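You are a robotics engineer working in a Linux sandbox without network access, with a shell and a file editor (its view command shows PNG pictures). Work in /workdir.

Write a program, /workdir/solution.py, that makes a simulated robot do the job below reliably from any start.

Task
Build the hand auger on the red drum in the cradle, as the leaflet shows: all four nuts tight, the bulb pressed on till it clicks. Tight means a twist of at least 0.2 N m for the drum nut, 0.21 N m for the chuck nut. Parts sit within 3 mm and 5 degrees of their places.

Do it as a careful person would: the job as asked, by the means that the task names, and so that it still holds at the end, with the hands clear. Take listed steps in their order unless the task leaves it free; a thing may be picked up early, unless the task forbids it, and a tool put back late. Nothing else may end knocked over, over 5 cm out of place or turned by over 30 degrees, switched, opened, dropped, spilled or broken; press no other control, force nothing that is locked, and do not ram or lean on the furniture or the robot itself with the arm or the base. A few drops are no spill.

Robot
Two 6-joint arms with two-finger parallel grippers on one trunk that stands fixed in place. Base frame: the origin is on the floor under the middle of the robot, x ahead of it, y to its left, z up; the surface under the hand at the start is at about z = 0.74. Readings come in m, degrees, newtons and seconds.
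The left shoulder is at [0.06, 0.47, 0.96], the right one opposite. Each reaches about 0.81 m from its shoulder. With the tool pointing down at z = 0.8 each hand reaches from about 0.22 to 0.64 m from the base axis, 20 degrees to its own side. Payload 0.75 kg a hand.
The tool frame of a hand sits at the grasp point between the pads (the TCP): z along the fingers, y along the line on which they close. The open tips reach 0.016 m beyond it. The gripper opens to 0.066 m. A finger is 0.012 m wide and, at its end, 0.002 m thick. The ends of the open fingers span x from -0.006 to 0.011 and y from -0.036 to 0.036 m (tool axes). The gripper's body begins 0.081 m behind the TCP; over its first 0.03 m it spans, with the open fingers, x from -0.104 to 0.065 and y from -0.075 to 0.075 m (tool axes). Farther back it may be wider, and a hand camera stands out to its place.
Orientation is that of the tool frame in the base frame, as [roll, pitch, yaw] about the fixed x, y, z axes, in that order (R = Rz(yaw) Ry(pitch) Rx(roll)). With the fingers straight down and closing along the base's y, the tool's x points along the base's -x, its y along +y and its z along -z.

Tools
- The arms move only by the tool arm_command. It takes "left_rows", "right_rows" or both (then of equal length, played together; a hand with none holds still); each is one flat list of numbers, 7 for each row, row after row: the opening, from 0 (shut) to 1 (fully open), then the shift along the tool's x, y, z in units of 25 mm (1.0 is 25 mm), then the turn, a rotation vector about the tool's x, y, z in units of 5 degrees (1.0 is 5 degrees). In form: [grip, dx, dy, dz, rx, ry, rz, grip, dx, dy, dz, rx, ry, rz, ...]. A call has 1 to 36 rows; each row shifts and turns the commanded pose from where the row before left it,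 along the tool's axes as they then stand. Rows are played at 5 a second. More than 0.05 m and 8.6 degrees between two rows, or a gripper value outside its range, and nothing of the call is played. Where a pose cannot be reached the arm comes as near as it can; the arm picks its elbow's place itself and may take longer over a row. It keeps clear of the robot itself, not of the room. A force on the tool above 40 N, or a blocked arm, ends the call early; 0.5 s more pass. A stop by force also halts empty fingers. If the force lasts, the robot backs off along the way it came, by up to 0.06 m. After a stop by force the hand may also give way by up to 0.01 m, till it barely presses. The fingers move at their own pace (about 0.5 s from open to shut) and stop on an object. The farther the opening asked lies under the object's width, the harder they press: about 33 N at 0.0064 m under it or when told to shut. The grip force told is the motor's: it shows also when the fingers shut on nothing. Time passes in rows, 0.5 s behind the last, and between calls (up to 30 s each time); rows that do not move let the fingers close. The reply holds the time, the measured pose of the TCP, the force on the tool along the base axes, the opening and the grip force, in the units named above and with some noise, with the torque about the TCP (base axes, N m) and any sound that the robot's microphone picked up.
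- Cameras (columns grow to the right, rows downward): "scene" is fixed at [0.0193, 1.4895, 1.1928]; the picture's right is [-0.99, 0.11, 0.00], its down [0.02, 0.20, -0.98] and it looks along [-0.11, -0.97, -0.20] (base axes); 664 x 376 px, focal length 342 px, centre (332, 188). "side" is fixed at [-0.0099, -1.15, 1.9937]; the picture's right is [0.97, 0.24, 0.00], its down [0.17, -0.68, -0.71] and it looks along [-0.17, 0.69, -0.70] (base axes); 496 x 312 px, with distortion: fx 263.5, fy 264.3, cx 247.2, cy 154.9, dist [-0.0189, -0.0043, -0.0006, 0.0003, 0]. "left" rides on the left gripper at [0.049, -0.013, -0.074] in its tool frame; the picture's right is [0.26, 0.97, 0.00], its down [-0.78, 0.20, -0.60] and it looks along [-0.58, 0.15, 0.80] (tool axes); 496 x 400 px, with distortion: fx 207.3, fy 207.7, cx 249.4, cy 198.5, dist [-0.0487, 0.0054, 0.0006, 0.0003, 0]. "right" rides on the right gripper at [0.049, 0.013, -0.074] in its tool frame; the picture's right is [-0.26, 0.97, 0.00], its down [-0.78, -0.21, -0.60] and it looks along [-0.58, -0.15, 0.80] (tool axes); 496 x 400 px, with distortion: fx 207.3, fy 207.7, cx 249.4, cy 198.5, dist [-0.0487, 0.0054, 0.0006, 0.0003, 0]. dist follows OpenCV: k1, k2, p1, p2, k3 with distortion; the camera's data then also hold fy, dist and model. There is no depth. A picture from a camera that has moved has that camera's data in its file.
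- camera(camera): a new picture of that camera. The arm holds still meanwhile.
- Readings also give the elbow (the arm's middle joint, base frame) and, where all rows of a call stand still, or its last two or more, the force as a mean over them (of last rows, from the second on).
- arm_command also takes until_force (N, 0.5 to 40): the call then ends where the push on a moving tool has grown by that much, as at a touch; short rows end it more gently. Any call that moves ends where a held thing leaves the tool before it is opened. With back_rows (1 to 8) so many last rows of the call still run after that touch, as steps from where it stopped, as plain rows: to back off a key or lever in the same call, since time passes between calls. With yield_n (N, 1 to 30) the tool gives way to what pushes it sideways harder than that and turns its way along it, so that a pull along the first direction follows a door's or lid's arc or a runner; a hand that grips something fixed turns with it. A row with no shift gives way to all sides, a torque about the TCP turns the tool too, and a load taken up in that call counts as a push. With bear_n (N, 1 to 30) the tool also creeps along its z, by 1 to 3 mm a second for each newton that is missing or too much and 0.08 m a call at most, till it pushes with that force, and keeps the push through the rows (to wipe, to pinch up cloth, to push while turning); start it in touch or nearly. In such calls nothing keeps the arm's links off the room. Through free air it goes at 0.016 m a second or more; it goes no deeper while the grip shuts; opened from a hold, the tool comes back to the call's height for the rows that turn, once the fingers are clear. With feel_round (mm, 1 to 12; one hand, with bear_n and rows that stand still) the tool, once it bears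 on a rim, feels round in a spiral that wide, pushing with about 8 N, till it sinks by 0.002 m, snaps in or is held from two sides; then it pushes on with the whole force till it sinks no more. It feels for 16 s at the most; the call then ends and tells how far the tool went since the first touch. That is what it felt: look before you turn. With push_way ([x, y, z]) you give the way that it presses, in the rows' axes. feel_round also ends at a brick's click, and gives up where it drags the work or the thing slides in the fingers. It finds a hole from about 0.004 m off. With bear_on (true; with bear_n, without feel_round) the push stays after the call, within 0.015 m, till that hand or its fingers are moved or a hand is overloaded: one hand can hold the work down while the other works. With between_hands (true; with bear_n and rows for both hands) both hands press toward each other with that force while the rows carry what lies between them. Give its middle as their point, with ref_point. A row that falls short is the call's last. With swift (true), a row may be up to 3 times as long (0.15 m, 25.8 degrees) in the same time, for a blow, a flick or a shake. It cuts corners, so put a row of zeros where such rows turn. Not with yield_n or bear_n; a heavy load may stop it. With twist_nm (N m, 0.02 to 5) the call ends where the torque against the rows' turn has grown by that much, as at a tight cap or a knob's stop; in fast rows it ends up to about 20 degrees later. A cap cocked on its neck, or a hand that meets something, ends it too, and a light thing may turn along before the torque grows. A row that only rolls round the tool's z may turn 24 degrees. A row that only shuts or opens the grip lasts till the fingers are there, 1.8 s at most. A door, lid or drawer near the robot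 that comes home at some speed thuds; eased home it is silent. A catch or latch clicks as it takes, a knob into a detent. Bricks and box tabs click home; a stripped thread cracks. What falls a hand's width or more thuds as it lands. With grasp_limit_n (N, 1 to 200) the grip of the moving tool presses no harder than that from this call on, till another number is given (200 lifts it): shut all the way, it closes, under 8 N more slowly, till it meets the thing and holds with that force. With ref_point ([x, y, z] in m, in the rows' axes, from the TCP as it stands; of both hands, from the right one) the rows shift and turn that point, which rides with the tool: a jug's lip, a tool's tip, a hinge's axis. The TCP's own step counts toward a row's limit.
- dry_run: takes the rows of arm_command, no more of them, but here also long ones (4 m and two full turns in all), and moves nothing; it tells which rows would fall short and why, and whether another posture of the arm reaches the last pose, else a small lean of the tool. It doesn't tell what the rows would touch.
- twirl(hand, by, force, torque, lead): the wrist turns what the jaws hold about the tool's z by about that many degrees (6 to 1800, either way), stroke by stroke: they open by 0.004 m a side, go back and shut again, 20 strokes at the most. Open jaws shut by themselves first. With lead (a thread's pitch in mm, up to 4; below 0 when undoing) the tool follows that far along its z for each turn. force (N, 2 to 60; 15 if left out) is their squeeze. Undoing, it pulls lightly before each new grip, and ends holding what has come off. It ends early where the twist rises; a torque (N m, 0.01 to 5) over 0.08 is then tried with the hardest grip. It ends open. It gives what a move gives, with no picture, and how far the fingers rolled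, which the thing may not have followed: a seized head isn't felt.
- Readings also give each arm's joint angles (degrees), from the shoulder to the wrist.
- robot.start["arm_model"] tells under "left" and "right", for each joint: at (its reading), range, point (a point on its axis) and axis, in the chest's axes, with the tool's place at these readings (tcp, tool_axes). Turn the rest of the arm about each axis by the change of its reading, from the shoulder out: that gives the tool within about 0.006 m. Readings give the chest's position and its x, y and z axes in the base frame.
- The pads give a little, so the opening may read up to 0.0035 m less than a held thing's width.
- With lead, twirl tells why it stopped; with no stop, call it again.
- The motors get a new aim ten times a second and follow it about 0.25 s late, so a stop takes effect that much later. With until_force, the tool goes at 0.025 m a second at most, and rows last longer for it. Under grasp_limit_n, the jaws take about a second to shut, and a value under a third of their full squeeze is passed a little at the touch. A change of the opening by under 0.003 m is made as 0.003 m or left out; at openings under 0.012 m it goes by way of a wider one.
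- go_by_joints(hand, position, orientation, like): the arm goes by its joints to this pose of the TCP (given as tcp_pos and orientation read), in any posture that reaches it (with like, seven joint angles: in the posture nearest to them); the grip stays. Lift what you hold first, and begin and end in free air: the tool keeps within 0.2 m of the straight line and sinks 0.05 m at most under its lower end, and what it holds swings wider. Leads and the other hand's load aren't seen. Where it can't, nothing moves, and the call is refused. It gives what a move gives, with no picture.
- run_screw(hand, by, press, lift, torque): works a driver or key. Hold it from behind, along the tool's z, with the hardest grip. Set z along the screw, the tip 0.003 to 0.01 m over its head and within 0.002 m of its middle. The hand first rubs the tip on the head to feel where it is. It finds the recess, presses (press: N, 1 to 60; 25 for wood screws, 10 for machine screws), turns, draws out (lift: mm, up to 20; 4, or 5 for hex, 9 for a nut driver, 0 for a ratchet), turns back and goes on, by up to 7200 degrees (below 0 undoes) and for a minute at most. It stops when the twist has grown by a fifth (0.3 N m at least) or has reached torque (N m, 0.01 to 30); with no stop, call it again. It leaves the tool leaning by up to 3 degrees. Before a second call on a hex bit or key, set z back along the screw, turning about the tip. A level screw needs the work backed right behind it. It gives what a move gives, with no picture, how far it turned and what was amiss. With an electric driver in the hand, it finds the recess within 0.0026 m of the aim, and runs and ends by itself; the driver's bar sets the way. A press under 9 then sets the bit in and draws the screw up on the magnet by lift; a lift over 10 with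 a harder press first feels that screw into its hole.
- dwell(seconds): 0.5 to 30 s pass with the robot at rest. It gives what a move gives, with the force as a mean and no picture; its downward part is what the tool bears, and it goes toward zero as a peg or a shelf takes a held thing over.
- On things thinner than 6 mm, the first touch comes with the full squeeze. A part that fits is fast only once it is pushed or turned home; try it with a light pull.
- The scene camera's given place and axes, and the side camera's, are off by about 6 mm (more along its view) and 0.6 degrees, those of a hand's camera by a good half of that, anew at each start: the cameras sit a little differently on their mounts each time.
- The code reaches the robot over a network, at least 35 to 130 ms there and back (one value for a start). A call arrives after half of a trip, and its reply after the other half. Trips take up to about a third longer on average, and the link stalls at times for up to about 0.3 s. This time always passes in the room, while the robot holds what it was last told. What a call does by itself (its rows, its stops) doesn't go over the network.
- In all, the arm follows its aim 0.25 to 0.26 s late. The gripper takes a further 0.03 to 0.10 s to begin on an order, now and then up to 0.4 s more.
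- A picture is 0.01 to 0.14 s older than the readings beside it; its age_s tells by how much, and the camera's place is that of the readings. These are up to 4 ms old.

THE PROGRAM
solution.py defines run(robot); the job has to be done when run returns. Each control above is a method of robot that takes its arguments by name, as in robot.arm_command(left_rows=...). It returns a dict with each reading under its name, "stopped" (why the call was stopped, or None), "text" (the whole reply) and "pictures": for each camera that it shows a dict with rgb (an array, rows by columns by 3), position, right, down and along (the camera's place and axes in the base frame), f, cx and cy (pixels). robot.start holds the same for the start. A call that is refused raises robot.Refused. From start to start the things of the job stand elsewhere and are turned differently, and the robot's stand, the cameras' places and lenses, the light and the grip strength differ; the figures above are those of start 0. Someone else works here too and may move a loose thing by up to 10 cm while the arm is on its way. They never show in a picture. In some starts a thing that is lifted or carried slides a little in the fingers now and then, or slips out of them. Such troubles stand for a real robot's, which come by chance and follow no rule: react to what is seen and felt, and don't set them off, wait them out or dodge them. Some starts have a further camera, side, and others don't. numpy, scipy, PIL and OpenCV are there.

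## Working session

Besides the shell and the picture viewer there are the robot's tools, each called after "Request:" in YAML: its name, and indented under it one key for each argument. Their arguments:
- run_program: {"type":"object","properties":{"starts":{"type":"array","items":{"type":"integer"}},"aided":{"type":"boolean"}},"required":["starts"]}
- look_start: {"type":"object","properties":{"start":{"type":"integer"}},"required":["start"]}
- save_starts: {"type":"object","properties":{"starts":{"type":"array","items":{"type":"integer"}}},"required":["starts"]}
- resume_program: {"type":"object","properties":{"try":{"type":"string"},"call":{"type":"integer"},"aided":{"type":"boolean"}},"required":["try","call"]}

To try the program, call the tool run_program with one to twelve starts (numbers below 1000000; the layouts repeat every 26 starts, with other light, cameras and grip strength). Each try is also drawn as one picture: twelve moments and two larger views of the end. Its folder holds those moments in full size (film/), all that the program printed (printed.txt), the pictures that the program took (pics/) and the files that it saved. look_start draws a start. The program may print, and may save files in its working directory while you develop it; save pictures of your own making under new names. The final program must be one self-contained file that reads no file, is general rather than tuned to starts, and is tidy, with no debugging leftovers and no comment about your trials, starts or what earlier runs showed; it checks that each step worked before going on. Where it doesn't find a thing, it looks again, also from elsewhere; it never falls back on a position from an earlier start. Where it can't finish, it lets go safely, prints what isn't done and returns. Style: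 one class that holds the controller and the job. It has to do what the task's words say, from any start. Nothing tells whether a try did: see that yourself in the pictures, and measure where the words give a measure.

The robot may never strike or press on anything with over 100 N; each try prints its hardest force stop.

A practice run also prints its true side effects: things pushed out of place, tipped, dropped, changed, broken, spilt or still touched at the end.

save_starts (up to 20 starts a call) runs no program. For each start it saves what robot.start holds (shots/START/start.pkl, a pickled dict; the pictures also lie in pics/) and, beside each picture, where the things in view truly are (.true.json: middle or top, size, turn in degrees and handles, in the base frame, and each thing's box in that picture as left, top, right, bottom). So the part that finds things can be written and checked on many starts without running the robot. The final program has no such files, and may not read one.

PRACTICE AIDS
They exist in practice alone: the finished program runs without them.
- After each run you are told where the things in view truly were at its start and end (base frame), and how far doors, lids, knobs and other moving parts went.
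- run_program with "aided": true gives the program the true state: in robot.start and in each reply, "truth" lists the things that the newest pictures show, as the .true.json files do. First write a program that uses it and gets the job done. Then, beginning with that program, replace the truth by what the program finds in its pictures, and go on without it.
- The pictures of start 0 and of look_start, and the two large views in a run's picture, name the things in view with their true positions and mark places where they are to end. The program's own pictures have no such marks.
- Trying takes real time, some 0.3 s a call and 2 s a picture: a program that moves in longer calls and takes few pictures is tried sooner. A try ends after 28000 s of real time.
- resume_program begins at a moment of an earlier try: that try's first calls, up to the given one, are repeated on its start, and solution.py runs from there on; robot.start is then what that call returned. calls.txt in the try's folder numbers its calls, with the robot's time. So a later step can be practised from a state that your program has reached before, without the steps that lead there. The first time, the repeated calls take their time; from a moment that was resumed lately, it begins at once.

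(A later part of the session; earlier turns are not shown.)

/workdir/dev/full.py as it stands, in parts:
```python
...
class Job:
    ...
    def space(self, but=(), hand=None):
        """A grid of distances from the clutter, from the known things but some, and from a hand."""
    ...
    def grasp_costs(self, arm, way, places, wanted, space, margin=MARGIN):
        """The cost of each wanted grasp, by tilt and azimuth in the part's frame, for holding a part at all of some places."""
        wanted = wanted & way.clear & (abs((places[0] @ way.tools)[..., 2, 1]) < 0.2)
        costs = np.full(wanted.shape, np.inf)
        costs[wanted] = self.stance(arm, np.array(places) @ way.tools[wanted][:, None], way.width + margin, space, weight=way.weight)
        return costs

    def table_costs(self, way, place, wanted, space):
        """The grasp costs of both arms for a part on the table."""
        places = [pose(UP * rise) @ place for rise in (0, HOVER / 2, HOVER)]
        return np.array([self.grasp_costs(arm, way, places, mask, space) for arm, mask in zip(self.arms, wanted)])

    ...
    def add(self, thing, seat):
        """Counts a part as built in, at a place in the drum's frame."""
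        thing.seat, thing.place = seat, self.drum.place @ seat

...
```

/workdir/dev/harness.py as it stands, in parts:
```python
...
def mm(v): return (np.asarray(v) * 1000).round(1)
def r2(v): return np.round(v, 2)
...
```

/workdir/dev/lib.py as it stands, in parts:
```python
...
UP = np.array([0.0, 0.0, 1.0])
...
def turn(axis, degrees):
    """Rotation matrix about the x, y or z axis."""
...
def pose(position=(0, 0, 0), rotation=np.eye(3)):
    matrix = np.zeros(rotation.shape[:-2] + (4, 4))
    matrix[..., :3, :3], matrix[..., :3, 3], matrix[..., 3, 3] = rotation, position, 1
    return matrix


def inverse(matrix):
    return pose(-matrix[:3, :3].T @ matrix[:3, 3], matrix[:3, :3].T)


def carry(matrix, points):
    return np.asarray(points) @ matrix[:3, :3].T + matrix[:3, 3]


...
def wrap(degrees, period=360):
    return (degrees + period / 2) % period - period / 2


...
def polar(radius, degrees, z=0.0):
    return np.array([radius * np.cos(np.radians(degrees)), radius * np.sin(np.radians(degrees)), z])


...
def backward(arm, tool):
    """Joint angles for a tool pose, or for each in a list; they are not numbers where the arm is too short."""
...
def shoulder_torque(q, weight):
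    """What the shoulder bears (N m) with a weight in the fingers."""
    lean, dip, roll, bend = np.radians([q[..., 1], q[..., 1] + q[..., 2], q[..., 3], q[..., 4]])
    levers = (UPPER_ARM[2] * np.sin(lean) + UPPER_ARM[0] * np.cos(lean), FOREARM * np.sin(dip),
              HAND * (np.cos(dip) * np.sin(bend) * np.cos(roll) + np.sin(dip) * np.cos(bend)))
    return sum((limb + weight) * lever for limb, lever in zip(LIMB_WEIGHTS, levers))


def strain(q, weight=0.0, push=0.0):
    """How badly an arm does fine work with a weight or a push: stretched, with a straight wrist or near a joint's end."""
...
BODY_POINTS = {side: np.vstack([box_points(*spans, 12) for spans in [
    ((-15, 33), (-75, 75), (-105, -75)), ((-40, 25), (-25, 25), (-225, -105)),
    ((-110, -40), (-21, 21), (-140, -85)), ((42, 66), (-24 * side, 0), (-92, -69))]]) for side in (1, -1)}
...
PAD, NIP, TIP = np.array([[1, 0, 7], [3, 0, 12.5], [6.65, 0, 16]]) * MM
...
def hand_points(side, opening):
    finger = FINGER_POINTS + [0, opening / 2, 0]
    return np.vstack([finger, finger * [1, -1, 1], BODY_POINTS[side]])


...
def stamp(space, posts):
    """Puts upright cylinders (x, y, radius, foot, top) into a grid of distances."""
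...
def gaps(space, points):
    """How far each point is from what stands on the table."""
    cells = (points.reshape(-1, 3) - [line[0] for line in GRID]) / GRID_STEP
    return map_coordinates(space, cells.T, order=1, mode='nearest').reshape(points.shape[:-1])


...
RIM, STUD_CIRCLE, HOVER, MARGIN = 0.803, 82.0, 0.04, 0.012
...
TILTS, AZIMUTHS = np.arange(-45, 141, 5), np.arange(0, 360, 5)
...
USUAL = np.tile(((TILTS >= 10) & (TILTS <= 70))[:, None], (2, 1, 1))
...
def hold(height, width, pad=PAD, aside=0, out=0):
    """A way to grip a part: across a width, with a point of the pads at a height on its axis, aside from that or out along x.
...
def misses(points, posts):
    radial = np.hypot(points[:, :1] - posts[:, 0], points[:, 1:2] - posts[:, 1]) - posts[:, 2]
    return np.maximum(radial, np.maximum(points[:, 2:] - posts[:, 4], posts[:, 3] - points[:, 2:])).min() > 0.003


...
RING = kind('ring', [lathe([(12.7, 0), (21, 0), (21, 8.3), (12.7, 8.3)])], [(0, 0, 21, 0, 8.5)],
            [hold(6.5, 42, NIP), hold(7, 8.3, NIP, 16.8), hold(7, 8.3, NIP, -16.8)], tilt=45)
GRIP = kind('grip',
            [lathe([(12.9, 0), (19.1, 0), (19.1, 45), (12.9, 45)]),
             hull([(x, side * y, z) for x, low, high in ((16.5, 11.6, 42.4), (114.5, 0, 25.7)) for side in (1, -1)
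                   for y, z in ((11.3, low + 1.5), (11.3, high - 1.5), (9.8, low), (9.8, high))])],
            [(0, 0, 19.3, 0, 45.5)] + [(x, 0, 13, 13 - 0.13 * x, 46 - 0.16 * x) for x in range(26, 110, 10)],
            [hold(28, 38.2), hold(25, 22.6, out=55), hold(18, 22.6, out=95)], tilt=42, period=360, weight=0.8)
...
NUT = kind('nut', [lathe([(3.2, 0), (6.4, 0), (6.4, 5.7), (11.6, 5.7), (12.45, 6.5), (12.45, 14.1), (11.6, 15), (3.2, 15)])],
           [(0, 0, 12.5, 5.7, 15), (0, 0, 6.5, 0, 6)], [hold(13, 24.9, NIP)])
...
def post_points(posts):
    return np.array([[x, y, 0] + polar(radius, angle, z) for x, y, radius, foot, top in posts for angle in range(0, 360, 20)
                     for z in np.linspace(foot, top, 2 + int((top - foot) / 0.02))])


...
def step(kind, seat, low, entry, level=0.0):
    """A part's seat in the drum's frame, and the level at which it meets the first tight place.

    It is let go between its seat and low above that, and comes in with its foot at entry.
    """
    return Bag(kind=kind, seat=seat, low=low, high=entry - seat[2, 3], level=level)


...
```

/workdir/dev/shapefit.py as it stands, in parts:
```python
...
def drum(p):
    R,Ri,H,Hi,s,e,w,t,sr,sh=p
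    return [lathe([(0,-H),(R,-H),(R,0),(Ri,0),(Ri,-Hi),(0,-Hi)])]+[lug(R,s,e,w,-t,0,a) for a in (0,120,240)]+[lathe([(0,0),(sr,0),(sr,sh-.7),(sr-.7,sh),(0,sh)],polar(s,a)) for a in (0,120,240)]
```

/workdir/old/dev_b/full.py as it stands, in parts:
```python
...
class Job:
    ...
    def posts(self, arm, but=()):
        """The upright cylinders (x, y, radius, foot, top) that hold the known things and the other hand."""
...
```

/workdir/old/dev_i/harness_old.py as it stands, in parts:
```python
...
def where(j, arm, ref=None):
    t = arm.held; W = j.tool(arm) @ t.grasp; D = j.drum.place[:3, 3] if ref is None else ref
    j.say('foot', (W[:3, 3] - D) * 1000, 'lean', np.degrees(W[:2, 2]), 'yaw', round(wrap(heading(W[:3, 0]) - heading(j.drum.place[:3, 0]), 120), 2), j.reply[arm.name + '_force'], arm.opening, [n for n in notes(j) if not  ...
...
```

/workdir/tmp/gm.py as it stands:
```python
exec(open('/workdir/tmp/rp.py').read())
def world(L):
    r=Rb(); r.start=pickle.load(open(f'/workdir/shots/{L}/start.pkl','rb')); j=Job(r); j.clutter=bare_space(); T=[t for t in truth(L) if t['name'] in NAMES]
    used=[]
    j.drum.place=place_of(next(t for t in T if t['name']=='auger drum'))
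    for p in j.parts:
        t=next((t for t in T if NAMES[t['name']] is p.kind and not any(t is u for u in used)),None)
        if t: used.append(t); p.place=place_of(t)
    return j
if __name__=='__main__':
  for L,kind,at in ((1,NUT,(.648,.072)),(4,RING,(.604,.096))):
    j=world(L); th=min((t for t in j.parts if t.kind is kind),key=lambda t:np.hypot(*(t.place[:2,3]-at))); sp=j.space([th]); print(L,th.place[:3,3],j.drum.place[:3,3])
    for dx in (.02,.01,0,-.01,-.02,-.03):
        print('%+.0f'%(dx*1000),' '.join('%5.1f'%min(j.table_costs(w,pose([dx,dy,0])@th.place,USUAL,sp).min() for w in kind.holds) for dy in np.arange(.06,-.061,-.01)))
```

```bash
cd /workdir; cat > tmp/rk.py <<'E'
exec(open('/workdir/tmp/gm.py').read().split("if __name__")[0])
HIGH=hold(38,38.2,NIP); HIGH.weight=.8; HIGH.clear=np.array([[misses(carry(t,np.vstack([hand_points(1,HIGH.width+MARGIN),BODY_POINTS[-1][-60:]])),GRIP.posts) for t in row] for row in HIGH.tools])
holds=[*GRIP.holds,HIGH]
PTS=post_points(np.vstack([GRIP.posts[:1],GRIP.posts[1:]*[1,1,.87,1,1]]))
for L,kind,at,wall in ((4,RING,(.604,.096),.695),(1,NUT,(.648,.072),.725)):
    j=world(L); th=min((t for t in j.parts if t.kind is kind),key=lambda t:np.hypot(*(t.place[:2,3]-at))); rake=next(t for t in j.parts if t.kind is GRIP)
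    j.clutter=stamp(j.clutter,[(wall+.02,y,.02,0,1.) for y in np.arange(.03 if L==1 else -.15,.42 if L==1 else .22,.01)])
    sp=j.space([th,rake]); print(L,th.place[:3,3],j.drum.place[:3,3]); r=kind.posts[0,2]; P=th.place[:3,3]
    for d in range(0,360,10):
        for s in (.03,.05,.07,.09,.11,.13):
            line=np.linspace(P,P+polar(s,d),8)
            if gaps(sp,line+UP*.004).min()<r-.005: break
            end=j.table_costs(kind.holds[0],pose(polar(s,d))@th.place,USUAL,sp).min()
            res=[]
            for name,out,face in (('tip',.1145,0),('L',.105,90),('R',.105,-90),('L',.085,90),('R',.085,-90),('slv',0,180),('slv',0,100),('slv',0,-100)):
                R=turn('z',d-face); gap=r+(0 if name=='tip' else .0191 if name=='slv' else .0113)
                places=np.array([pose(P+polar(a-gap,d)-R@[out,0,0]+UP*.003,R) for a in np.linspace(-.006,s,4)])
                room=gaps(sp,PTS@places[:,:3,:3].transpose(0,2,1)+places[:,None,:3,3]).min()
                if room<-.002: continue
                for k,way in enumerate(holds):
                    for arm in j.arms:
                        c=j.grasp_costs(arm,way,list(places),USUAL[0],sp,0.0)
                        if c.min()<np.inf: i,a=np.unravel_index(c.argmin(),c.shape); res.append(f'{name}{out*1000:.0f}/{face} h{k} {arm.name[0]} c{c.min():.1f} room{room*1000:.0f} t{TILTS[i]} a{wrap(AZIMUTHS[a]):.0f}')
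            if res or end<np.inf: print(d,s,'end %.1f'%end,res,flush=True)
            if end<1: break
E
time python tmp/rk.py; cat tmp/mock12.log
```

```text
4 [0.604 0.096 0.74 ] [0.526 0.1   0.803]
80 0.03 end inf ['tip114/0 h0 r c0.5 room2 t35 a-35', 'tip114/0 h3 r c0.4 room2 t35 a-35']
80 0.05 end inf ['tip114/0 h0 r c1.7 room2 t40 a-25', 'tip114/0 h3 r c0.8 room2 t45 a-15']
80 0.07 end inf ['tip114/0 h3 r c2.7 room2 t65 a-10']
90 0.03 end inf ['tip114/0 h0 r c0.6 room8 t45 a-30', 'tip114/0 h3 r c0.5 room8 t45 a-30']
90 0.05 end inf ['tip114/0 h0 r c1.0 room6 t55 a-25', 'tip114/0 h3 r c0.9 room6 t60 a-20']
90 0.07 end inf ['tip114/0 h3 r c1.4 room4 t65 a-25']
270 0.09 end 1.8 []
270 0.11 end 0.5 []
280 0.11 end 1.1 []
280 0.13 end 0.5 []
1 [0.648 0.072 0.74 ] [0.526 0.15  0.803]
0 0.03 end inf ['R105/-90 h3 r c1.2 room35 t60 a-30', 'R85/-90 h3 r c2.5 room26 t65 a-40']
20 0.03 end inf ['tip114/0 h0 r c0.8 room11 t40 a35', 'tip114/0 h3 l c2.9 room11 t20 a-35', 'tip114/0 h3 r c0.6 room11 t40 a15', 'slv0/180 h2 r c2.0 room18 t45 a-175', 'slv0/100 h3 l c2.2 room29 t35 a35']
20 0.05 end inf ['tip114/0 h0 r c1.8 room10 t45 a25', 'tip114/0 h3 r c1.5 room10 t45 a15']
20 0.07 end inf ['tip114/0 h3 r c2.1 room10 t65 a40']
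30 0.03 end inf ['tip114/0 h0 l c2.9 room28 t30 a-35', 'tip114/0 h0 r c0.7 room28 t40 a0', 'tip114/0 h3 l c1.6 room28 t35 a-35', 'tip114/0 h3 r c0.6 room28 t45 a-10', 'slv0/180 h2 r c1.1 room32 t40 a-175', 'slv0/100 h3 l c1.9 room34 t35 a30']
30 0.05 end inf ['tip114/0 h0 r c1.8 room24 t45 a5', 'tip114/0 h3 l c2.3 room24 t40 a-30', 'tip114/0 h3 r c0.9 room24 t65 a40', 'slv0/180 h2 r c2.3 room32 t45 a-175']
30 0.07 end inf ['tip114/0 h0 r c3.5 room23 t60 a5', 'tip114/0 h3 r c2.0 room23 t65 a30']
40 0.03 end inf ['tip114/0 h0 r c0.6 room43 t40 a-15', 'tip114/0 h3 r c0.5 room43 t40 a-15', 'slv0/180 h2 r c0.7 room40 t35 a-175', 'slv0/100 h3 l c1.8 room33 t35 a20']
40 0.05 end inf ['tip114/0 h0 r c1.3 room37 t50 a25', 'tip114/0 h3 r c0.8 room37 t60 a30', 'slv0/180 h2 r c2.1 room40 t45 a175', 'slv0/100 h3 l c2.2 room14 t35 a25']
40 0.07 end inf ['tip114/0 h0 r c3.1 room28 t60 a-5', 'tip114/0 h3 r c1.8 room28 t60 a20']
50 0.03 end inf ['tip114/0 h0 r c0.6 room54 t40 a10', 'tip114/0 h3 r c0.5 room54 t40 a10', 'slv0/180 h2 r c0.8 room46 t35 a175', 'slv0/100 h3 l c1.7 room18 t35 a15']
50 0.05 end inf ['tip114/0 h0 r c1.2 room47 t55 a15', 'tip114/0 h3 r c0.8 room47 t55 a20', 'slv0/180 h2 r c2.0 room46 t45 a-180', 'slv0/100 h3 l c1.9 room-2 t35 a15']
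50 0.07 end inf ['tip114/0 h0 r c3.1 room34 t60 a0', 'tip114/0 h3 r c1.7 room34 t60 a10']
60 0.03 end inf ['tip114/0 h0 r c0.6 room61 t40 a-5', 'tip114/0 h3 r c0.5 room61 t40 a-5', 'slv0/180 h2 r c0.7 room53 t40 a175', 'slv0/100 h3 l c2.0 room1 t35 a5']
60 0.05 end inf ['tip114/0 h0 r c1.4 room51 t50 a0', 'tip114/0 h3 r c0.9 room51 t55 a5', 'slv0/180 h2 r c1.9 room49 t55 a-180']
60 0.07 end inf ['tip114/0 h3 r c2.0 room41 t65 a-35']
70 0.03 end inf ['tip114/0 h0 r c0.7 room60 t50 a-5', 'tip114/0 h3 r c0.6 room60 t45 a-10', 'slv0/180 h2 r c1.1 room53 t50 a175']
70 0.05 end inf ['tip114/0 h0 r c1.6 room49 t50 a-15', 'tip114/0 h3 r c1.0 room49 t55 a-5']
70 0.07 end inf ['tip114/0 h3 r c2.1 room43 t60 a-15']
70 0.13 end 1.1 []
80 0.03 end inf ['tip114/0 h0 r c1.1 room58 t45 a-30', 'tip114/0 h3 r c0.7 room58 t50 a-20']
80 0.05 end inf ['tip114/0 h0 r c2.2 room45 t55 a-30', 'tip114/0 h3 r c1.4 room45 t60 a-20']
80 0.07 end inf ['tip114/0 h3 r c4.2 room35 t70 a-35']
80 0.11 end 1.2 []
80 0.13 end 0.9 []
90 0.03 end inf ['tip114/0 h3 r c1.2 room58 t60 a-30']
90 0.05 end inf ['tip114/0 h3 r c2.4 room41 t60 a-40']
90 0.11 end 0.8 []
100 0.03 end inf ['slv0/-100 h2 r c2.2 room19 t45 a-175']
100 0.13 end 1.5 []
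110 0.03 end inf ['L105/90 h0 r c0.5 room8 t40 a35', 'L105/90 h3 r c0.4 room8 t40 a35', 'L85/90 h0 r c1.2 room4 t45 a30', 'L85/90 h3 r c0.9 room4 t45 a35', 'slv0/-100 h2 r c0.7 room33 t40 a-175']
110 0.05 end inf ['slv0/-100 h2 r c1.8 room14 t40 a-175']
120 0.03 end inf ['L105/90 h0 r c0.4 room25 t40 a30', 'L105/90 h3 r c0.3 room25 t35 a15', 'L85/90 h0 r c0.7 room18 t45 a30', 'L85/90 h3 r c0.6 room18 t45 a30', 'slv0/-100 h2 r c0.6 room39 t40 a-180']
120 0.05 end inf ['L105/90 h0 r c0.4 room6 t40 a30', 'L105/90 h3 r c0.4 room6 t40 a25', 'L85/90 h0 r c0.9 room-1 t45 a30', 'L85/90 h3 r c0.7 room-1 t45 a30', 'slv0/-100 h2 r c0.6 room26 t40 a-180']
120 0.07 end inf ['slv0/-100 h2 r c0.8 room6 t40 a-175']
130 0.03 end inf ['L105/90 h0 r c0.3 room38 t35 a5', 'L105/90 h3 r c0.3 room38 t35 a5', 'L85/90 h0 r c0.6 room31 t40 a5', 'L85/90 h3 r c0.4 room31 t40 a5', 'slv0/-100 h2 r c0.5 room34 t40 a-180']
130 0.05 end inf ['L105/90 h0 r c0.3 room18 t35 a5', 'L105/90 h3 r c0.3 room18 t35 a5', 'L85/90 h0 r c0.6 room14 t40 a5', 'L85/90 h3 r c0.5 room14 t40 a5', 'slv0/-100 h2 r c0.5 room34 t40 a-180']
130 0.07 end inf ['L105/90 h0 r c0.4 room1 t40 a20', 'L105/90 h3 r c0.3 room1 t35 a5', 'L85/90 h0 r c0.8 room-2 t45 a20', 'L85/90 h3 r c0.7 room-2 t45 a20', 'slv0/-100 h2 r c0.5 room16 t40 a-180']
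130 0.09 end inf ['slv0/-100 h2 r c0.5 room-1 t40 a-180']
140 0.03 end inf ['L105/90 h0 r c0.4 room42 t40 a-25', 'L105/90 h3 r c0.3 room42 t40 a-20', 'L85/90 h0 r c0.8 room30 t45 a-25', 'L85/90 h3 r c0.6 room30 t45 a-25', 'slv0/-100 h2 r c0.9 room29 t45 a175']
140 0.05 end inf ['L105/90 h0 r c0.4 room28 t40 a-25', 'L105/90 h3 r c0.3 room28 t40 a-20', 'L85/90 h0 r c0.9 room28 t40 a-10', 'L85/90 h3 r c0.6 room28 t45 a-25', 'slv0/-100 h2 r c1.1 room29 t45 a175']
140 0.07 end inf ['L105/90 h0 r c0.4 room8 t40 a-25', 'L105/90 h3 r c0.3 room8 t40 a-20', 'L85/90 h0 r c0.9 room8 t40 a-10', 'L85/90 h3 r c0.7 room8 t40 a-10', 'slv0/-100 h2 r c1.2 room17 t45 a175']
150 0.03 end inf ['L105/90 h0 r c0.5 room39 t40 a-30', 'L105/90 h3 r c0.4 room39 t40 a-30', 'L85/90 h0 r c1.1 room30 t45 a-20', 'L85/90 h3 r c0.9 room30 t45 a-30']
150 0.05 end inf ['L105/90 h0 r c0.5 room35 t40 a-30', 'L105/90 h3 r c0.4 room35 t40 a-30', 'L85/90 h0 r c1.1 room30 t45 a-30', 'L85/90 h3 r c0.9 room30 t45 a-30']
160 0.03 end inf ['L105/90 h0 r c1.1 room38 t45 a-20', 'L105/90 h3 r c0.8 room38 t60 a-5', 'L85/90 h0 r c2.9 room31 t60 a-20', 'L85/90 h3 r c1.6 room31 t50 a-20']
160 0.05 end inf ['L105/90 h0 r c1.3 room35 t45 a-20', 'L105/90 h3 r c0.9 room35 t65 a-5', 'L85/90 h0 r c3.0 room31 t60 a-20', 'L85/90 h3 r c1.8 room31 t50 a-20']
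170 0.03 end inf ['L105/90 h0 r c2.6 room36 t60 a-30', 'L105/90 h3 r c1.6 room36 t50 a-30', 'L85/90 h3 r c3.1 room33 t65 a-35']
170 0.05 end inf ['L105/90 h0 r c2.7 room36 t60 a-30', 'L105/90 h3 r c1.7 room36 t65 a-25', 'L85/90 h3 r c3.1 room32 t65 a-35']
170 0.07 end inf ['L105/90 h0 r c2.8 room18 t60 a-30', 'L105/90 h3 r c1.7 room18 t65 a-25', 'L85/90 h3 r c4.9 room12 t65 a-35']
180 0.03 end inf ['R105/-90 h3 l c2.0 room13 t40 a30']
190 0.09 end 1.0 []
190 0.11 end 0.4 []
200 0.07 end 1.4 []
200 0.09 end 0.3 []
210 0.07 end 1.5 []
210 0.09 end 0.1 []
220 0.07 end 1.1 []
220 0.09 end 0.1 []
230 0.07 end 1.4 []
230 0.09 end 0.2 []
240 0.07 end 1.4 []
240 0.09 end 0.2 []
250 0.07 end 2.9 []
250 0.09 end 0.5 []
260 0.09 end 1.1 []
260 0.11 end 0.2 []
270 0.03 end inf ['tip114/0 h3 l c2.5 room14 t30 a20']
270 0.11 end 0.8 []
280 0.13 end 3.0 []
300 0.03 end inf ['R105/-90 h0 r c0.4 room3 t40 a30', 'R105/-90 h3 r c0.4 room3 t40 a25']
300 0.05 end inf ['R105/-90 h0 r c0.4 room3 t40 a30', 'R105/-90 h3 r c0.4 room3 t40 a25']
300 0.07 end inf ['R105/-90 h0 r c0.4 room3 t40 a30', 'R105/-90 h3 r c0.4 room3 t40 a25']
300 0.09 end inf ['R105/-90 h0 r c0.4 room3 t40 a30', 'R105/-90 h3 r c0.4 room3 t40 a25']
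300 0.11 end inf ['R105/-90 h0 r c0.4 room3 t40 a30', 'R105/-90 h3 r c0.4 room3 t40 a25']
300 0.13 end inf ['R105/-90 h0 r c0.4 room3 t40 a30', 'R105/-90 h3 r c0.4 room3 t40 a25']
310 0.03 end inf ['R105/-90 h0 r c0.3 room14 t35 a5', 'R105/-90 h3 r c0.3 room14 t35 a5', 'R85/-90 h0 r c0.7 room11 t40 a5', 'R85/-90 h3 r c0.5 room11 t40 a5']
310 0.05 end inf ['R105/-90 h0 r c0.3 room14 t35 a5', 'R105/-90 h3 r c0.3 room14 t35 a5', 'R85/-90 h0 r c0.7 room11 t40 a5', 'R85/-90 h3 r c0.5 room11 t40 a5']
310 0.07 end inf ['R105/-90 h0 r c0.3 room14 t35 a5', 'R105/-90 h3 r c0.3 room14 t35 a5', 'R85/-90 h0 r c0.7 room11 t40 a5', 'R85/-90 h3 r c0.5 room11 t40 a5']
310 0.09 end inf ['R105/-90 h0 r c0.4 room14 t35 a5', 'R105/-90 h3 r c0.3 room14 t35 a5', 'R85/-90 h0 r c0.7 room7 t40 a5', 'R85/-90 h3 r c0.5 room7 t40 a5']
310 0.11 end inf ['R105/-90 h0 r c0.4 room14 t35 a0', 'R105/-90 h3 r c0.3 room14 t35 a0']
310 0.13 end inf ['R105/-90 h0 r c0.4 room14 t35 a0', 'R105/-90 h3 r c0.3 room14 t35 a0']
320 0.03 end inf ['R105/-90 h0 r c0.3 room24 t35 a-10', 'R105/-90 h3 r c0.3 room24 t35 a-10', 'R85/-90 h0 r c0.6 room24 t40 a-10', 'R85/-90 h3 r c0.5 room24 t40 a-10', 'slv0/100 h2 r c0.6 room7 t40 a-180']
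320 0.05 end inf ['R105/-90 h0 r c0.4 room24 t40 a-25', 'R105/-90 h3 r c0.3 room24 t40 a-20', 'R85/-90 h0 r c0.8 room24 t40 a-10', 'R85/-90 h3 r c0.6 room24 t45 a-25', 'slv0/100 h2 r c0.5 room7 t40 a175']
320 0.07 end inf ['R105/-90 h0 r c0.4 room24 t40 a-25', 'R105/-90 h3 r c0.3 room24 t40 a-20', 'R85/-90 h0 r c1.0 room17 t45 a5', 'R85/-90 h3 r c0.7 room17 t45 a-25', 'slv0/100 h2 r c0.5 room7 t40 a175']
320 0.09 end inf ['R105/-90 h0 r c0.5 room15 t40 a-20', 'R105/-90 h3 r c0.3 room15 t40 a-20', 'R85/-90 h0 r c1.1 room2 t45 a-15', 'R85/-90 h3 r c0.8 room2 t45 a-25', 'slv0/100 h2 r c0.6 room7 t40 a-180']
320 0.11 end inf ['R105/-90 h0 r c0.5 room2 t40 a-20', 'R105/-90 h3 r c0.4 room2 t40 a-20', 'slv0/100 h2 r c0.9 room-1 t40 a-180']
320 0.13 end inf ['R105/-90 h0 r c0.8 room-1 t45 a-30', 'R105/-90 h3 r c0.6 room-1 t45 a-35']
330 0.03 end inf ['R105/-90 h0 r c0.4 room31 t40 a-35', 'R105/-90 h3 r c0.4 room31 t40 a-30', 'R85/-90 h0 r c0.9 room29 t40 a-20', 'R85/-90 h3 r c0.6 room29 t45 a-35', 'slv0/100 h2 r c0.6 room16 t40 a-175']
330 0.05 end inf ['R105/-90 h0 r c0.5 room31 t40 a-30', 'R105/-90 h3 r c0.4 room31 t40 a-30', 'R85/-90 h0 r c1.1 room29 t45 a-30', 'R85/-90 h3 r c0.9 room29 t45 a-30', 'slv0/100 h2 r c0.7 room16 t40 a175']
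330 0.07 end inf ['R105/-90 h0 r c0.7 room25 t40 a-25', 'R105/-90 h3 r c0.5 room25 t40 a-25', 'R85/-90 h0 r c1.7 room15 t50 a-30', 'R85/-90 h3 r c1.0 room15 t45 a-30', 'slv0/100 h2 r c1.4 room16 t45 a-175']
340 0.03 end inf ['R105/-90 h0 r c0.6 room31 t40 a-30', 'R105/-90 h3 r c0.5 room31 t40 a-20', 'R85/-90 h0 r c1.1 room29 t45 a-20', 'R85/-90 h3 r c1.0 room29 t65 a-5', 'slv0/100 h2 r c0.7 room16 t40 a175']
340 0.05 end inf ['R105/-90 h0 r c1.1 room31 t45 a-15', 'R105/-90 h3 r c0.8 room31 t40 a-35', 'R85/-90 h0 r c2.0 room29 t50 a-30', 'R85/-90 h3 r c1.5 room29 t65 a-10', 'slv0/100 h2 r c1.4 room16 t45 a175']
340 0.07 end inf ['R105/-90 h0 r c2.3 room22 t60 a-15', 'R105/-90 h3 r c1.3 room22 t65 a-10', 'R85/-90 h3 r c2.5 room15 t65 a-20', 'slv0/100 h2 r c2.9 room16 t55 a175']
350 0.03 end inf ['L105/90 h3 l c2.2 room12 t40 a35', 'R105/-90 h0 r c1.1 room33 t50 a-20', 'R105/-90 h3 r c0.8 room33 t55 a-15', 'R85/-90 h0 r c2.5 room28 t55 a-30', 'R85/-90 h3 r c1.4 room28 t55 a-20', 'slv0/100 h2 r c1.5 room18 t55 a175']
350 0.05 end inf ['R105/-90 h0 r c2.6 room33 t55 a-30', 'R105/-90 h3 r c1.4 room33 t60 a-20', 'R85/-90 h3 r c2.5 room28 t65 a-30']
350 0.07 end inf ['R105/-90 h3 r c2.8 room20 t65 a-35']
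real	0m21.979s
user	0m20.972s
sys	0m0.187s
```

```bash
cd /workdir; cat tmp/mock12.log; cat > tmp/rk.py <<'E'
exec(open('/workdir/tmp/gm.py').read().split("if __name__")[0])
HIGH=hold(36,38.2); HIGH.weight=.8; HIGH.clear=np.array([[misses(carry(t,np.vstack([hand_points(1,HIGH.width+MARGIN),BODY_POINTS[-1][-60:]])),GRIP.posts) for t in row] for row in HIGH.tools])
PTS=post_points(GRIP.posts)
def arc(place,way,bend,lengths):
    "poses along an arc"
    a=np.radians(bend)*np.asarray(lengths)
    return [pose(place[:3,3]+polar(s*np.sinc(t/2/np.pi),way+np.degrees(t)/2),turn('z',way+np.degrees(t))) for s,t in zip(lengths,a)]
for stage in (0,1,2):
  for L,kind,at,wall in ((4,RING,(.604,.096),.695),(1,NUT,(.648,.072),.725)):
    j=world(L); th=min((t for t in j.parts if t.kind is kind),key=lambda t:np.hypot(*(t.place[:2,3]-at))); rake=next(t for t in j.parts if t.kind is GRIP)
    for p in j.parts[:stage]: j.add(p,p.step.seat)
    j.clutter=stamp(j.clutter,[(wall+.02,y,.02,0,1.) for y in np.arange(.03 if L==1 else -.15,.42 if L==1 else .22,.01)])
    sp=j.space([th,rake]); print('stage',stage,L); r=kind.posts[0,2]; P=th.place[:3,3]; res=[]; t0=time.time()
    for d,bend,(out,face,gap) in product(range(0,360,10),(0,-300,300,-600,600),((.1145,0,0),(.1,90,.0113),(.1,-90,.0113))):
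        rel=pose([-r-gap,0,.002],turn('z',-face))@pose([-out,0,0])
        for s in np.arange(.03,.131,.01):
            A=np.array(arc(th.place,d,bend,np.linspace(-.006,s,5)))
            if gaps(sp,A[1:,:3,3]+UP*.004).min()<r-.005: break
            places=A@rel; room=gaps(sp,PTS@places[:,:3,:3].transpose(0,2,1)+places[:,None,:3,3]).min()
            if room<0: break
            cs=[[j.grasp_costs(arm,way,[pose(UP*.03)@places[0],*places],USUAL[0],sp,0.004) for arm in j.arms] for way in (GRIP.holds[0],HIGH)]
            if np.min(cs)==np.inf: break
            end=[j.table_costs(w,A[-1],USUAL,sp).min() for w in kind.holds]
            if min(end)<np.inf: res.append((min(end)+np.min(cs),d,bend,face,round(s,2),r2(end),r2(np.min(cs,(2,3)).ravel()),round(room*1000),mm(A[-1,:2,3]-P[:2])))
    for x in sorted(res,key=lambda x:x[0])[:12]: print(*x)
    print(len(res),time.time()-t0,flush=True)
E
time python tmp/rk.py
```

```text
stage 0 4
3.5235857425011257 90 0 0 0.06 [inf 1.8 inf] [ inf 2.08  inf 1.72] 5 [ 0. 60.]
1 0.6176238059997559
stage 0 1
3.473365531578166 300 -300 -90 0.13 [2.98] [ inf 0.5   inf 0.49] 3 [  23.2 -125.4]
1 44.382070541381836
stage 1 4
2.101238630730871 90 0 0 0.05 [ inf 1.18  inf] [ inf 0.97  inf 0.92] 6 [ 0. 50.]
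2.4208766564858637 90 0 0 0.06 [inf 0.7 inf] [ inf 2.08  inf 1.72] 5 [ 0. 60.]
2.492142210020682 90 0 0 0.04 [ inf 1.73  inf] [ inf 0.81  inf 0.77] 6 [ 0. 40.]
3.536399439355134 90 0 0 0.07 [1.1  0.48 0.59] [ inf  inf  inf 3.06] 4 [ 0. 70.]
4 2.534850597381592
stage 1 1
3.473365531578166 300 -300 -90 0.13 [2.98] [ inf 0.5   inf 0.49] 3 [  23.2 -125.4]
1 27.182602882385254
stage 2 4
2.101238630730871 90 0 0 0.05 [ inf 1.18  inf] [ inf 0.97  inf 0.92] 6 [ 0. 50.]
2.4208766564858637 90 0 0 0.06 [inf 0.7 inf] [ inf 2.08  inf 1.72] 5 [ 0. 60.]
2.5305202398860187 90 0 0 0.04 [ inf 1.76  inf] [ inf 0.81  inf 0.77] 6 [ 0. 40.]
3.6117318726345107 90 0 0 0.07 [1.1  0.52 0.59] [ inf  inf  inf 3.09] 4 [ 0. 70.]
4 1.634676218032837
stage 2 1
3.473365531578166 300 -300 -90 0.13 [2.98] [ inf 0.52  inf 0.49] 3 [  23.2 -125.4]
1 31.0908260345459
real	1m52.833s
user	1m48.249s
sys	0m0.305s
```

```bash
cd /workdir; cat tmp/mock12.log; grep -h -A6 "plan grip.*hold [12]" runs/04[6-9]*/out.txt runs/05*/out.txt | cut -c1-170 | head -50; cat > tmp/rk.py <<'E'
exec(open('/workdir/tmp/gm.py').read().split("if __name__")[0])
PTS=post_points(GRIP.posts)
for stage in (0,1,2):
  for L,kind,at,wall in ((4,RING,(.604,.096),.695),(1,NUT,(.648,.072),.725)):
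    j=world(L); th=min((t for t in j.parts if t.kind is kind),key=lambda t:np.hypot(*(t.place[:2,3]-at))); rake=next(t for t in j.parts if t.kind is GRIP)
    for p in j.parts[:stage]: j.add(p,p.step.seat)
    j.clutter=stamp(j.clutter,[(wall+.02,y,.02,0,1.) for y in np.arange(.03 if L==1 else -.15,.42 if L==1 else .22,.01)])
    sp=j.space([th,rake]); print('stage',stage,L); r=kind.posts[0,2]; P=th.place[:3,3]; res=[]; t0=time.time(); top=kind.posts[:,4].max()
    for d,(k,out,lift) in product(range(0,360,5),((0,.1145,.002),(2,.0191,max(top-.007,.002)))):
        for s in np.arange(.03,.111,.01):
            A=np.array([pose(P+polar(a,d),turn('z',d)) for a in np.linspace(-.006,s,5)])
            if gaps(sp,A[1:,:3,3]+UP*.004).min()<r-.005: break
            places=A@pose([-r-out,0,lift]); room=gaps(sp,PTS@places[:,:3,:3].transpose(0,2,1)+places[:,None,:3,3]).min()
            if room<0: break
            cs=[j.grasp_costs(arm,GRIP.holds[k],[pose(UP*.03)@places[0],*places],USUAL[0],sp,0.004) for arm in j.arms]
            if np.min(cs)==np.inf: break
            end=[j.table_costs(w,A[-1],USUAL,sp).min() for w in kind.holds]
            if min(end)<np.inf: res.append((round(min(end)+np.min(cs),2),d,k,round(s,2),r2(end),r2(np.min(cs,(1,2)).ravel()),round(room*1000),mm(A[-1,:2,3]-P[:2])))
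    for x in sorted(res,key=lambda x:x[0])[:12]: print(*x)
    print(len(res),time.time()-t0,flush=True)
E
time python tmp/rk.py
```

```text
12 steps 19 clock 1799 ['[792 1792s 191 211] recover  [None, None]\n']
[53 103s 93 13] plan grip [725.3 -88.3 739.8] right cost 5.33 hold 2 tilt 40 az 58 ('via', array([240., 100., 740.]), array([0., 0., 1.]))
[55 108s 96 14]   refine [-0.2  1.4  0.6] lean [0.03 0.08] [0.8] err [0.5 0.8 0.3]
[57 110s 98 14]   refine [0.3 0.4 0. ] lean [0.16 0.27] [0.81 0.78] err [0.4 0.5 0.2]
[64 117s 103 14]   grasp [-2.4  0.3 -0.4] [-0.04  0.68  0.08] 0.8 open 0.0232 22.7 lean [1.16 1.31] true 0
[66 124s 109 14]   grasp [ 0.1  0.2 -0.5] [-0.13 -0.01 -0.13] 0.76 open 0.0232 23.0 lean [-0.4  -0.13] true 1
[66 124s 109 14]   bring az -240 q [  52.   41.   89.   53.   46. -107.] turned 0
[70 131s 114 14]   lower [-0.6 -0.3 -1.1] -> [-2.  -3.7 -9.6] foot z -59.3 F [-7.3, -11.0, 13.3]
--
[51 101s 80 12] plan grip [724.6 -88.2 740.1] right cost 5.56 hold 2 tilt 40 az 58 ('via', array([460., -40., 740.]), array([0., 0., 1.]))
[53 105s 83 12]   refine [ 1.2  3.  -0.2] lean [0.06 0.11] [0.82] err [0.4 0.6 0.3]
[55 107s 85 12]   refine [-0.4 -0.1  0.3] lean [0.23 0.24] [0.82 0.77] err [0.3 0.5 0.2]
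[62 115s 90 12]   grasp [-1.1  0.1 -0.3] [-0.25  0.88 -0.16] 0.79 open 0.0232 22.7 lean [0.92 0.73] true 0
[64 120s 94 13]   grasp [ 0.1  0.1 -0. ] [-0.17  0.11  0.25] 0.86 open 0.0232 22.8 lean [0.12 0.2 ] true 1
[64 120s 94 13]   bring az 89 q [  27.   37.   98.   58.   40. -109.] turned 0
[68 128s 98 13]   lower [-0.9 -0.  -0.6] -> [ -3.6  -3.3 -10. ] foot z -58.4 F [-9.6, -6.7, 15.1]
--
[103 248s 684 142] plan grip [723. -90. 742.] right cost 5.57 hold 2 tilt 40 az 62 ('via', array([460., -40., 740.]), array([0., 0., 1.]))
[105 259s 690 142]   confirm False [ 5.8 -3.4  2.2] [0.11] e[-60.  32.   2.]
[109 268s 714 150] find grip moved [ 58. -31.  -0.] 0.69 e[-2.  0.  2.]
[109 268s 714 150] recover there is no way to grip the grip [None, None]
[116 293s 733 153] find bulb moved [-1. -0.  2.] 0.8 e[1. 1. 2.]
[116 293s 735 154] plan bulb [614.  63. 742.] left cost 4.64 hold 1 tilt 30 az -25 ('via', array([280.,  40., 740.]), array([0., 0., 1.]))
[118 298s 738 154]   confirm True [-0.5 -0.2  1.2] [0.79] e[1. 0. 3.]
--
[120 293s 528 99] plan grip [672. -79. 742.] left cost 9.21 hold 2 tilt 50 az -41 ('via', array([ 340., -160.,  740.]), array([0., 0., 1.]))
[123 312s 538 99]   confirm True [ 2.  -1.8 -2.1] [0.67] e[ 0. -7. -0.]
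[125 313s 540 99]   confirm True [ 0.7 -0.4  0.2] [0.68 0.77] e[ 1. -8. -0.]
[129 318s 545 100]   grasp 3.4 0.65 open 0.0232 33.1 lean [ 0.9 -0.8] e[ 3. -5.  0.] yaw 145 143.0
[131 325s 554 101]   grasp 1.8 0.64 open 0.0232 32.6 lean [-0.3 -0.1] e[ 0. -6.  4.] yaw 89 88.0
[131 325s 554 101]   bring az -95 q [-52.  45.  87. -80.  34. 106.] turned 0
[135 333s 562 101]   lower [-0.3 -0.4 -0.3] -> [ -2.6   4.2 -10. ] foot z -57.7 F [-7.2, 9.1, 11.5]
--
[231 556s 1559 412] plan grip [723. -91. 742.] right cost 6.73 hold 2 tilt 40 az 63 ('via', array([460., -40., 740.]), array([0., 0., 1.]))
[233 569s 1568 412]   confirm True [ 3.4  5.4 -2.5] [0.8] e[ 2.  3. -0.]
[235 571s 1570 412]   confirm True [0.5 0.2 1.8] [0.62 0.55] e[2. 4. 2.]
[239 575s 1576 413]   grasp 2.7 0.73 open 0.0235 27.4 lean [0.9 1.1] e[4. 5. 1.] yaw -121 -121.0
[241 584s 1586 414]   grasp 0.4 0.74 open 0.0234 27.2 lean [-0.5  0. ] e[1. 8. 4.] yaw -90 -90.0
[241 584s 1586 414]   bring az -267 q [  27.   38.   95.   56.   44. -110.] turned 0
[245 591s 1592 414]   lower [ 0.4  0.5 -0.9] -> [-4.4 -4.6 -9.3] foot z -59.5 F [-10.1, -5.8, 11.6]
stage 0 4
3.88 90 0 0.06 [inf 1.8 inf] [ inf 2.08] 5 [ 0. 60.]
4.24 85 0 0.06 [ inf 2.18  inf] [ inf 2.06] 3 [ 5.2 59.8]
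2 0.5412237644195557
stage 0 1
0 2.684340715408325
stage 1 4
2.14 90 0 0.05 [ inf 1.18  inf] [ inf 0.97] 6 [ 0. 50.]
2.34 85 0 0.04 [ inf 1.63  inf] [ inf 0.71] 3 [ 3.5 39.8]
2.54 85 0 0.03 [ inf 2.05  inf] [ inf 0.49] 3 [ 2.6 29.9]
2.54 90 0 0.04 [ inf 1.73  inf] [ inf 0.81] 6 [ 0. 40.]
2.64 85 0 0.05 [ inf 1.11  inf] [ inf 1.53] 3 [ 4.4 49.8]
2.72 85 0 0.06 [ inf 0.66 2.15] [ inf 2.06] 3 [ 5.2 59.8]
2.78 90 0 0.06 [inf 0.7 inf] [ inf 2.08] 5 [ 0. 60.]
7 1.674262523651123
stage 1 1
0 2.8585100173950195
stage 2 4
2.14 90 0 0.05 [ inf 1.18  inf] [ inf 0.97] 6 [ 0. 50.]
2.41 85 0 0.04 [ inf 1.63  inf] [ inf 0.78] 3 [ 3.5 39.8]
2.58 90 0 0.04 [ inf 1.76  inf] [ inf 0.81] 6 [ 0. 40.]
2.64 85 0 0.05 [ inf 1.11  inf] [ inf 1.53] 3 [ 4.4 49.8]
2.72 85 0 0.06 [ inf 0.66 2.15] [ inf 2.06] 3 [ 5.2 59.8]
2.78 90 0 0.06 [inf 0.7 inf] [ inf 2.08] 5 [ 0. 60.]
6 1.8116943836212158
stage 2 1
0 2.729402780532837
real	0m15.635s
user	0m15.578s
sys	0m0.228s
```

```bash
cd /workdir; cat > tmp/a.py <<'E'
exec(open('/workdir/tmp/gm.py').read().split("if __name__")[0])
L,kind,at,wall=(1,NUT,(.648,.072),.725)
j=world(L); th=min((t for t in j.parts if t.kind is kind),key=lambda t:np.hypot(*(t.place[:2,3]-at))); rake=next(t for t in j.parts if t.kind is GRIP)
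sp=j.space([th,rake]); P=th.place[:3,3]; arm=j.arms[1]; way=GRIP.holds[2]
print(wrap(AZIMUTHS[way.clear.any(0)]))
for d in (210,220,230,240,250):
    place=pose(P+polar(-.006,d),turn('z',d))@pose([-.0316,0,.008])
    for t in (45,50,55,60,65):
        tool=place@way.tools[list(TILTS).index(t),36]; q=backward(arm,tool); pts=hand_points(-1,way.width+.004)
        print(d,t,mm(tool[:3,3]),q.round(),r2(strain(q,.8)),r2(shoulder_torque(q,.8)),mm(j.room(arm,tool[None],pts,sp)),way.clear[list(TILTS).index(t),36])
E
python tmp/a.py
```

```text
[   0.    5.   10.  170.  175. -180. -175. -170.  -10.   -5.]
210 45 [594.6  41.2 771.7] [ 47.  81.  16. -18.  41.  26.] inf 10.1 [1.7] True
210 50 [594.2  40.9 771.3] [ 47.  74.  33. -29.  28.  38.] inf 10.0 [2.7] True
210 55 [593.8  40.7 770.8] [ 48.  72.  41. -46.  20.  55.] inf 9.91 [2.1] True
210 60 [593.5  40.5 770.4] [ 48.  71.  46. -72.  16.  81.] inf 9.83 [2.7] True
210 65 [593.2  40.3 769.9] [  48.   71.   49. -101.   17.  110.] inf 9.76 [-0.8] True
220 45 [600.8  32.4 771.7] [44. 75. 28. -5. 32.  7.] inf 10.05 [15.6] True
220 50 [600.4  32.1 771.3] [44. 71. 39. -8. 20. 10.] inf 9.93 [15.8] True
220 55 [600.1  31.8 770.8] [ 44.  69.  46. -17.  11.  18.] inf 9.83 [16.2] True
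220 60 [599.8  31.5 770.4] [ 44.  69.  50. -67.   4.  69.] inf 9.75 [7.7] True
220 65 [599.5  31.3 769.9] [  44.   69.   53. -153.    8.  155.] inf 9.69 [-0.8] True
230 45 [608.4  24.8 771.7] [ 40.  76.  26.  12.  34. -17.] inf 10.06 [15.6] True
230 50 [608.1  24.4 771.3] [ 40.  72.  37.  20.  23. -25.] inf 9.95 [15.8] True
230 55 [607.8  24.1 770.8] [ 40.  70.  44.  37.  14. -42.] inf 9.86 [16.2] True
230 60 [607.5  23.8 770.4] [ 40.  69.  49.  75.   9. -80.] inf 9.78 [7.7] True
230 65 [607.3  23.5 769.9] [  39.   69.   52.  121.   11. -126.] inf 9.71 [-0.8] True
240 45 [617.2  18.6 771.7] [37. nan nan nan nan nan] inf nan [15.6] True
240 50 [616.9  18.2 771.3] [ 37.  77.  26.  33.  34. -44.] inf 10.06 [15.8] True
240 55 [616.7  17.8 770.8] [ 36.  74.  35.  49.  26. -60.] inf 9.97 [16.2] True
240 60 [616.5  17.5 770.4] [ 36.  73.  41.  69.  23. -80.] inf 9.89 [7.7] True
240 65 [616.3  17.2 769.9] [  35.   73.   44.   90.   22. -101.] inf 9.83 [-0.8] True
250 45 [626.9  14.1 771.7] [34. nan nan nan nan nan] inf nan [15.6] True
250 50 [626.8  13.6 771.3] [33. nan nan nan nan nan] inf nan [15.8] True
250 55 [626.6  13.2 770.8] [33. nan nan nan nan nan] inf nan [16.2] True
250 60 [626.5  12.8 770.4] [32. nan nan nan nan nan] inf nan [7.7] True
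250 65 [626.3  12.5 769.9] [ 32.  83.  23.  69.  37. -83.] inf 10.01 [-0.8] True
```

```bash
cd /workdir; cat > tmp/rk.py <<'E'
exec(open('/workdir/tmp/gm.py').read().split("if __name__")[0])
PTS=post_points(GRIP.posts)
FACES=[pose([-.1145,0,0])]+[pose([-.0113,0,0],turn('z',s))@pose([-.1,0,0]) for s in (90,-90)]
for stage in (2,):
  for L,kind,at,wall in ((4,RING,(.604,.096),.695),(1,NUT,(.648,.072),.725)):
    j=world(L); th=min((t for t in j.parts if t.kind is kind),key=lambda t:np.hypot(*(t.place[:2,3]-at))); rake=next(t for t in j.parts if t.kind is GRIP)
    for p in j.parts[:stage]: j.add(p,p.step.seat)
    j.clutter=stamp(j.clutter,[(wall+.02,y,.02,0,1.) for y in np.arange(.03 if L==1 else -.15,.42 if L==1 else .22,.01)])
    sp=j.space([th,rake]); print('stage',stage,L); r=kind.posts[0,2]; P=th.place[:3,3]; res=[]; t0=time.time(); ends={}
    for arm,d,bend,f in product(j.arms,range(0,360,5),(0,-1.5,1.5,-3,3,-4.5,4.5),range(3)):
        step=pose([.01,0,0],turn('z',bend)); spot=pose(P,turn('z',d))@inverse(step); costs=np.where(USUAL[0],0.,np.inf); rooms=[]
        for k in range(18):
            place=spot@pose([-r,0,.002])@FACES[f]; rooms.append(gaps(sp,carry(place,PTS)).min())
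            if rooms[-1]<0 or k>1 and gaps(sp,spot[:3,3]+UP*.004)<r-.005: break
            costs=np.maximum(costs,j.grasp_costs(arm,GRIP.holds[0],[place],costs<np.inf,sp,.004))
            if costs.min()==np.inf: break
            cell=tuple((spot[:2,3]/.01).round())
            if cell not in ends: ends[cell]=min(j.table_costs(w,pose([*(np.array(cell)*.01),P[2]]),USUAL,sp).min() for w in kind.holds)
            if ends[cell]<np.inf: res.append((round(ends[cell]+costs.min(),2),arm.name,d,bend,f,k-1,r2(ends[cell]),r2(costs.min()),(costs<3).sum(),round(min(rooms)*1000),mm(spot[:2,3]-P[:2])))
            spot=spot@step
    for x in sorted(res,key=lambda x:x[0])[:25]: print(*x)
    print(len(res),time.time()-t0,flush=True)
E
time python tmp/rk.py
```

```text
stage 2 4
2.03 right 95 -1.5 0 5 1.13 0.89 8 1 [-1.7 49.9]
2.04 right 85 0 0 4 1.26 0.78 13 3 [ 3.5 39.8]
2.1 right 90 0 0 5 1.13 0.97 5 6 [ 0. 50.]
2.12 right 80 0 0 4 1.26 0.87 17 0 [ 6.9 39.4]
2.32 right 85 0 0 6 0.6 1.73 1 3 [ 5.2 59.8]
2.43 right 95 -1.5 0 4 1.71 0.72 9 3 [-1.9 39.9]
2.48 right 85 0 0 3 1.96 0.51 19 3 [ 2.6 29.9]
2.52 right 90 0 0 4 1.71 0.81 9 6 [ 0. 40.]
2.56 right 90 -1.5 0 3 2.16 0.4 23 2 [ 0.8 30. ]
2.6 right 80 0 0 3 1.96 0.64 22 0 [ 5.2 29.5]
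2.61 right 85 0 0 5 1.02 1.59 5 3 [ 4.4 49.8]
2.71 left 270 -1.5 0 9 0.71 2.0 3 5 [ -9.4 -89.3]
2.74 right 90 0 0 6 0.66 2.08 2 5 [ 0. 60.]
2.76 right 80 0 0 5 1.02 1.73 8 0 [ 8.7 49.2]
2.77 right 90 0 0 3 2.16 0.61 14 6 [ 0. 30.]
2.87 right 85 1.5 0 3 1.96 0.91 5 2 [ 1.8 29.9]
2.88 right 95 -1.5 0 3 2.16 0.72 10 5 [-1.8 29.9]
2.99 right 95 0 0 3 2.16 0.83 3 8 [-2.6 29.9]
3.09 left 275 -1.5 0 9 1.06 2.03 3 1 [ -1.6 -89.8]
3.23 right 95 -3 0 3 2.16 1.07 5 1 [-1. 30.]
3.73 left 270 -1.5 0 8 2.25 1.48 15 5 [ -7.3 -79.5]
3.92 left 275 -1.5 0 8 2.25 1.67 16 1 [ -0.3 -79.9]
4.16 right 90 1.5 0 3 2.16 2.0 4 6 [-0.8 30. ]
4.19 right 85 1.5 0 4 1.26 2.94 1 2 [ 1.9 39.9]
5.0 right 85 3 0 3 1.96 3.04 0 1 [ 1. 30.]
25 10.618353128433228
stage 2 1
1.33 right 300 -3 1 16 0.66 0.68 12 2 [  20.3 -154.1]
1.49 right 300 -3 1 15 0.82 0.68 12 2 [  22.9 -144.4]
1.96 right 305 -3 1 16 1.45 0.51 16 6 [  33.6 -151.7]
2.1 right 300 -3 1 14 1.43 0.68 12 2 [  24.9 -134.6]
3.47 right 305 -3 1 15 2.97 0.5 17 6 [  35.4 -141.8]
3.57 right 310 -3 1 16 3.03 0.54 16 12 [  46.7 -148.2]
3.66 right 300 -3 1 13 2.99 0.68 13 2 [  26.5 -124.7]
7 19.804303884506226
real	0m35.411s
user	0m35.269s
sys	0m0.273s
```

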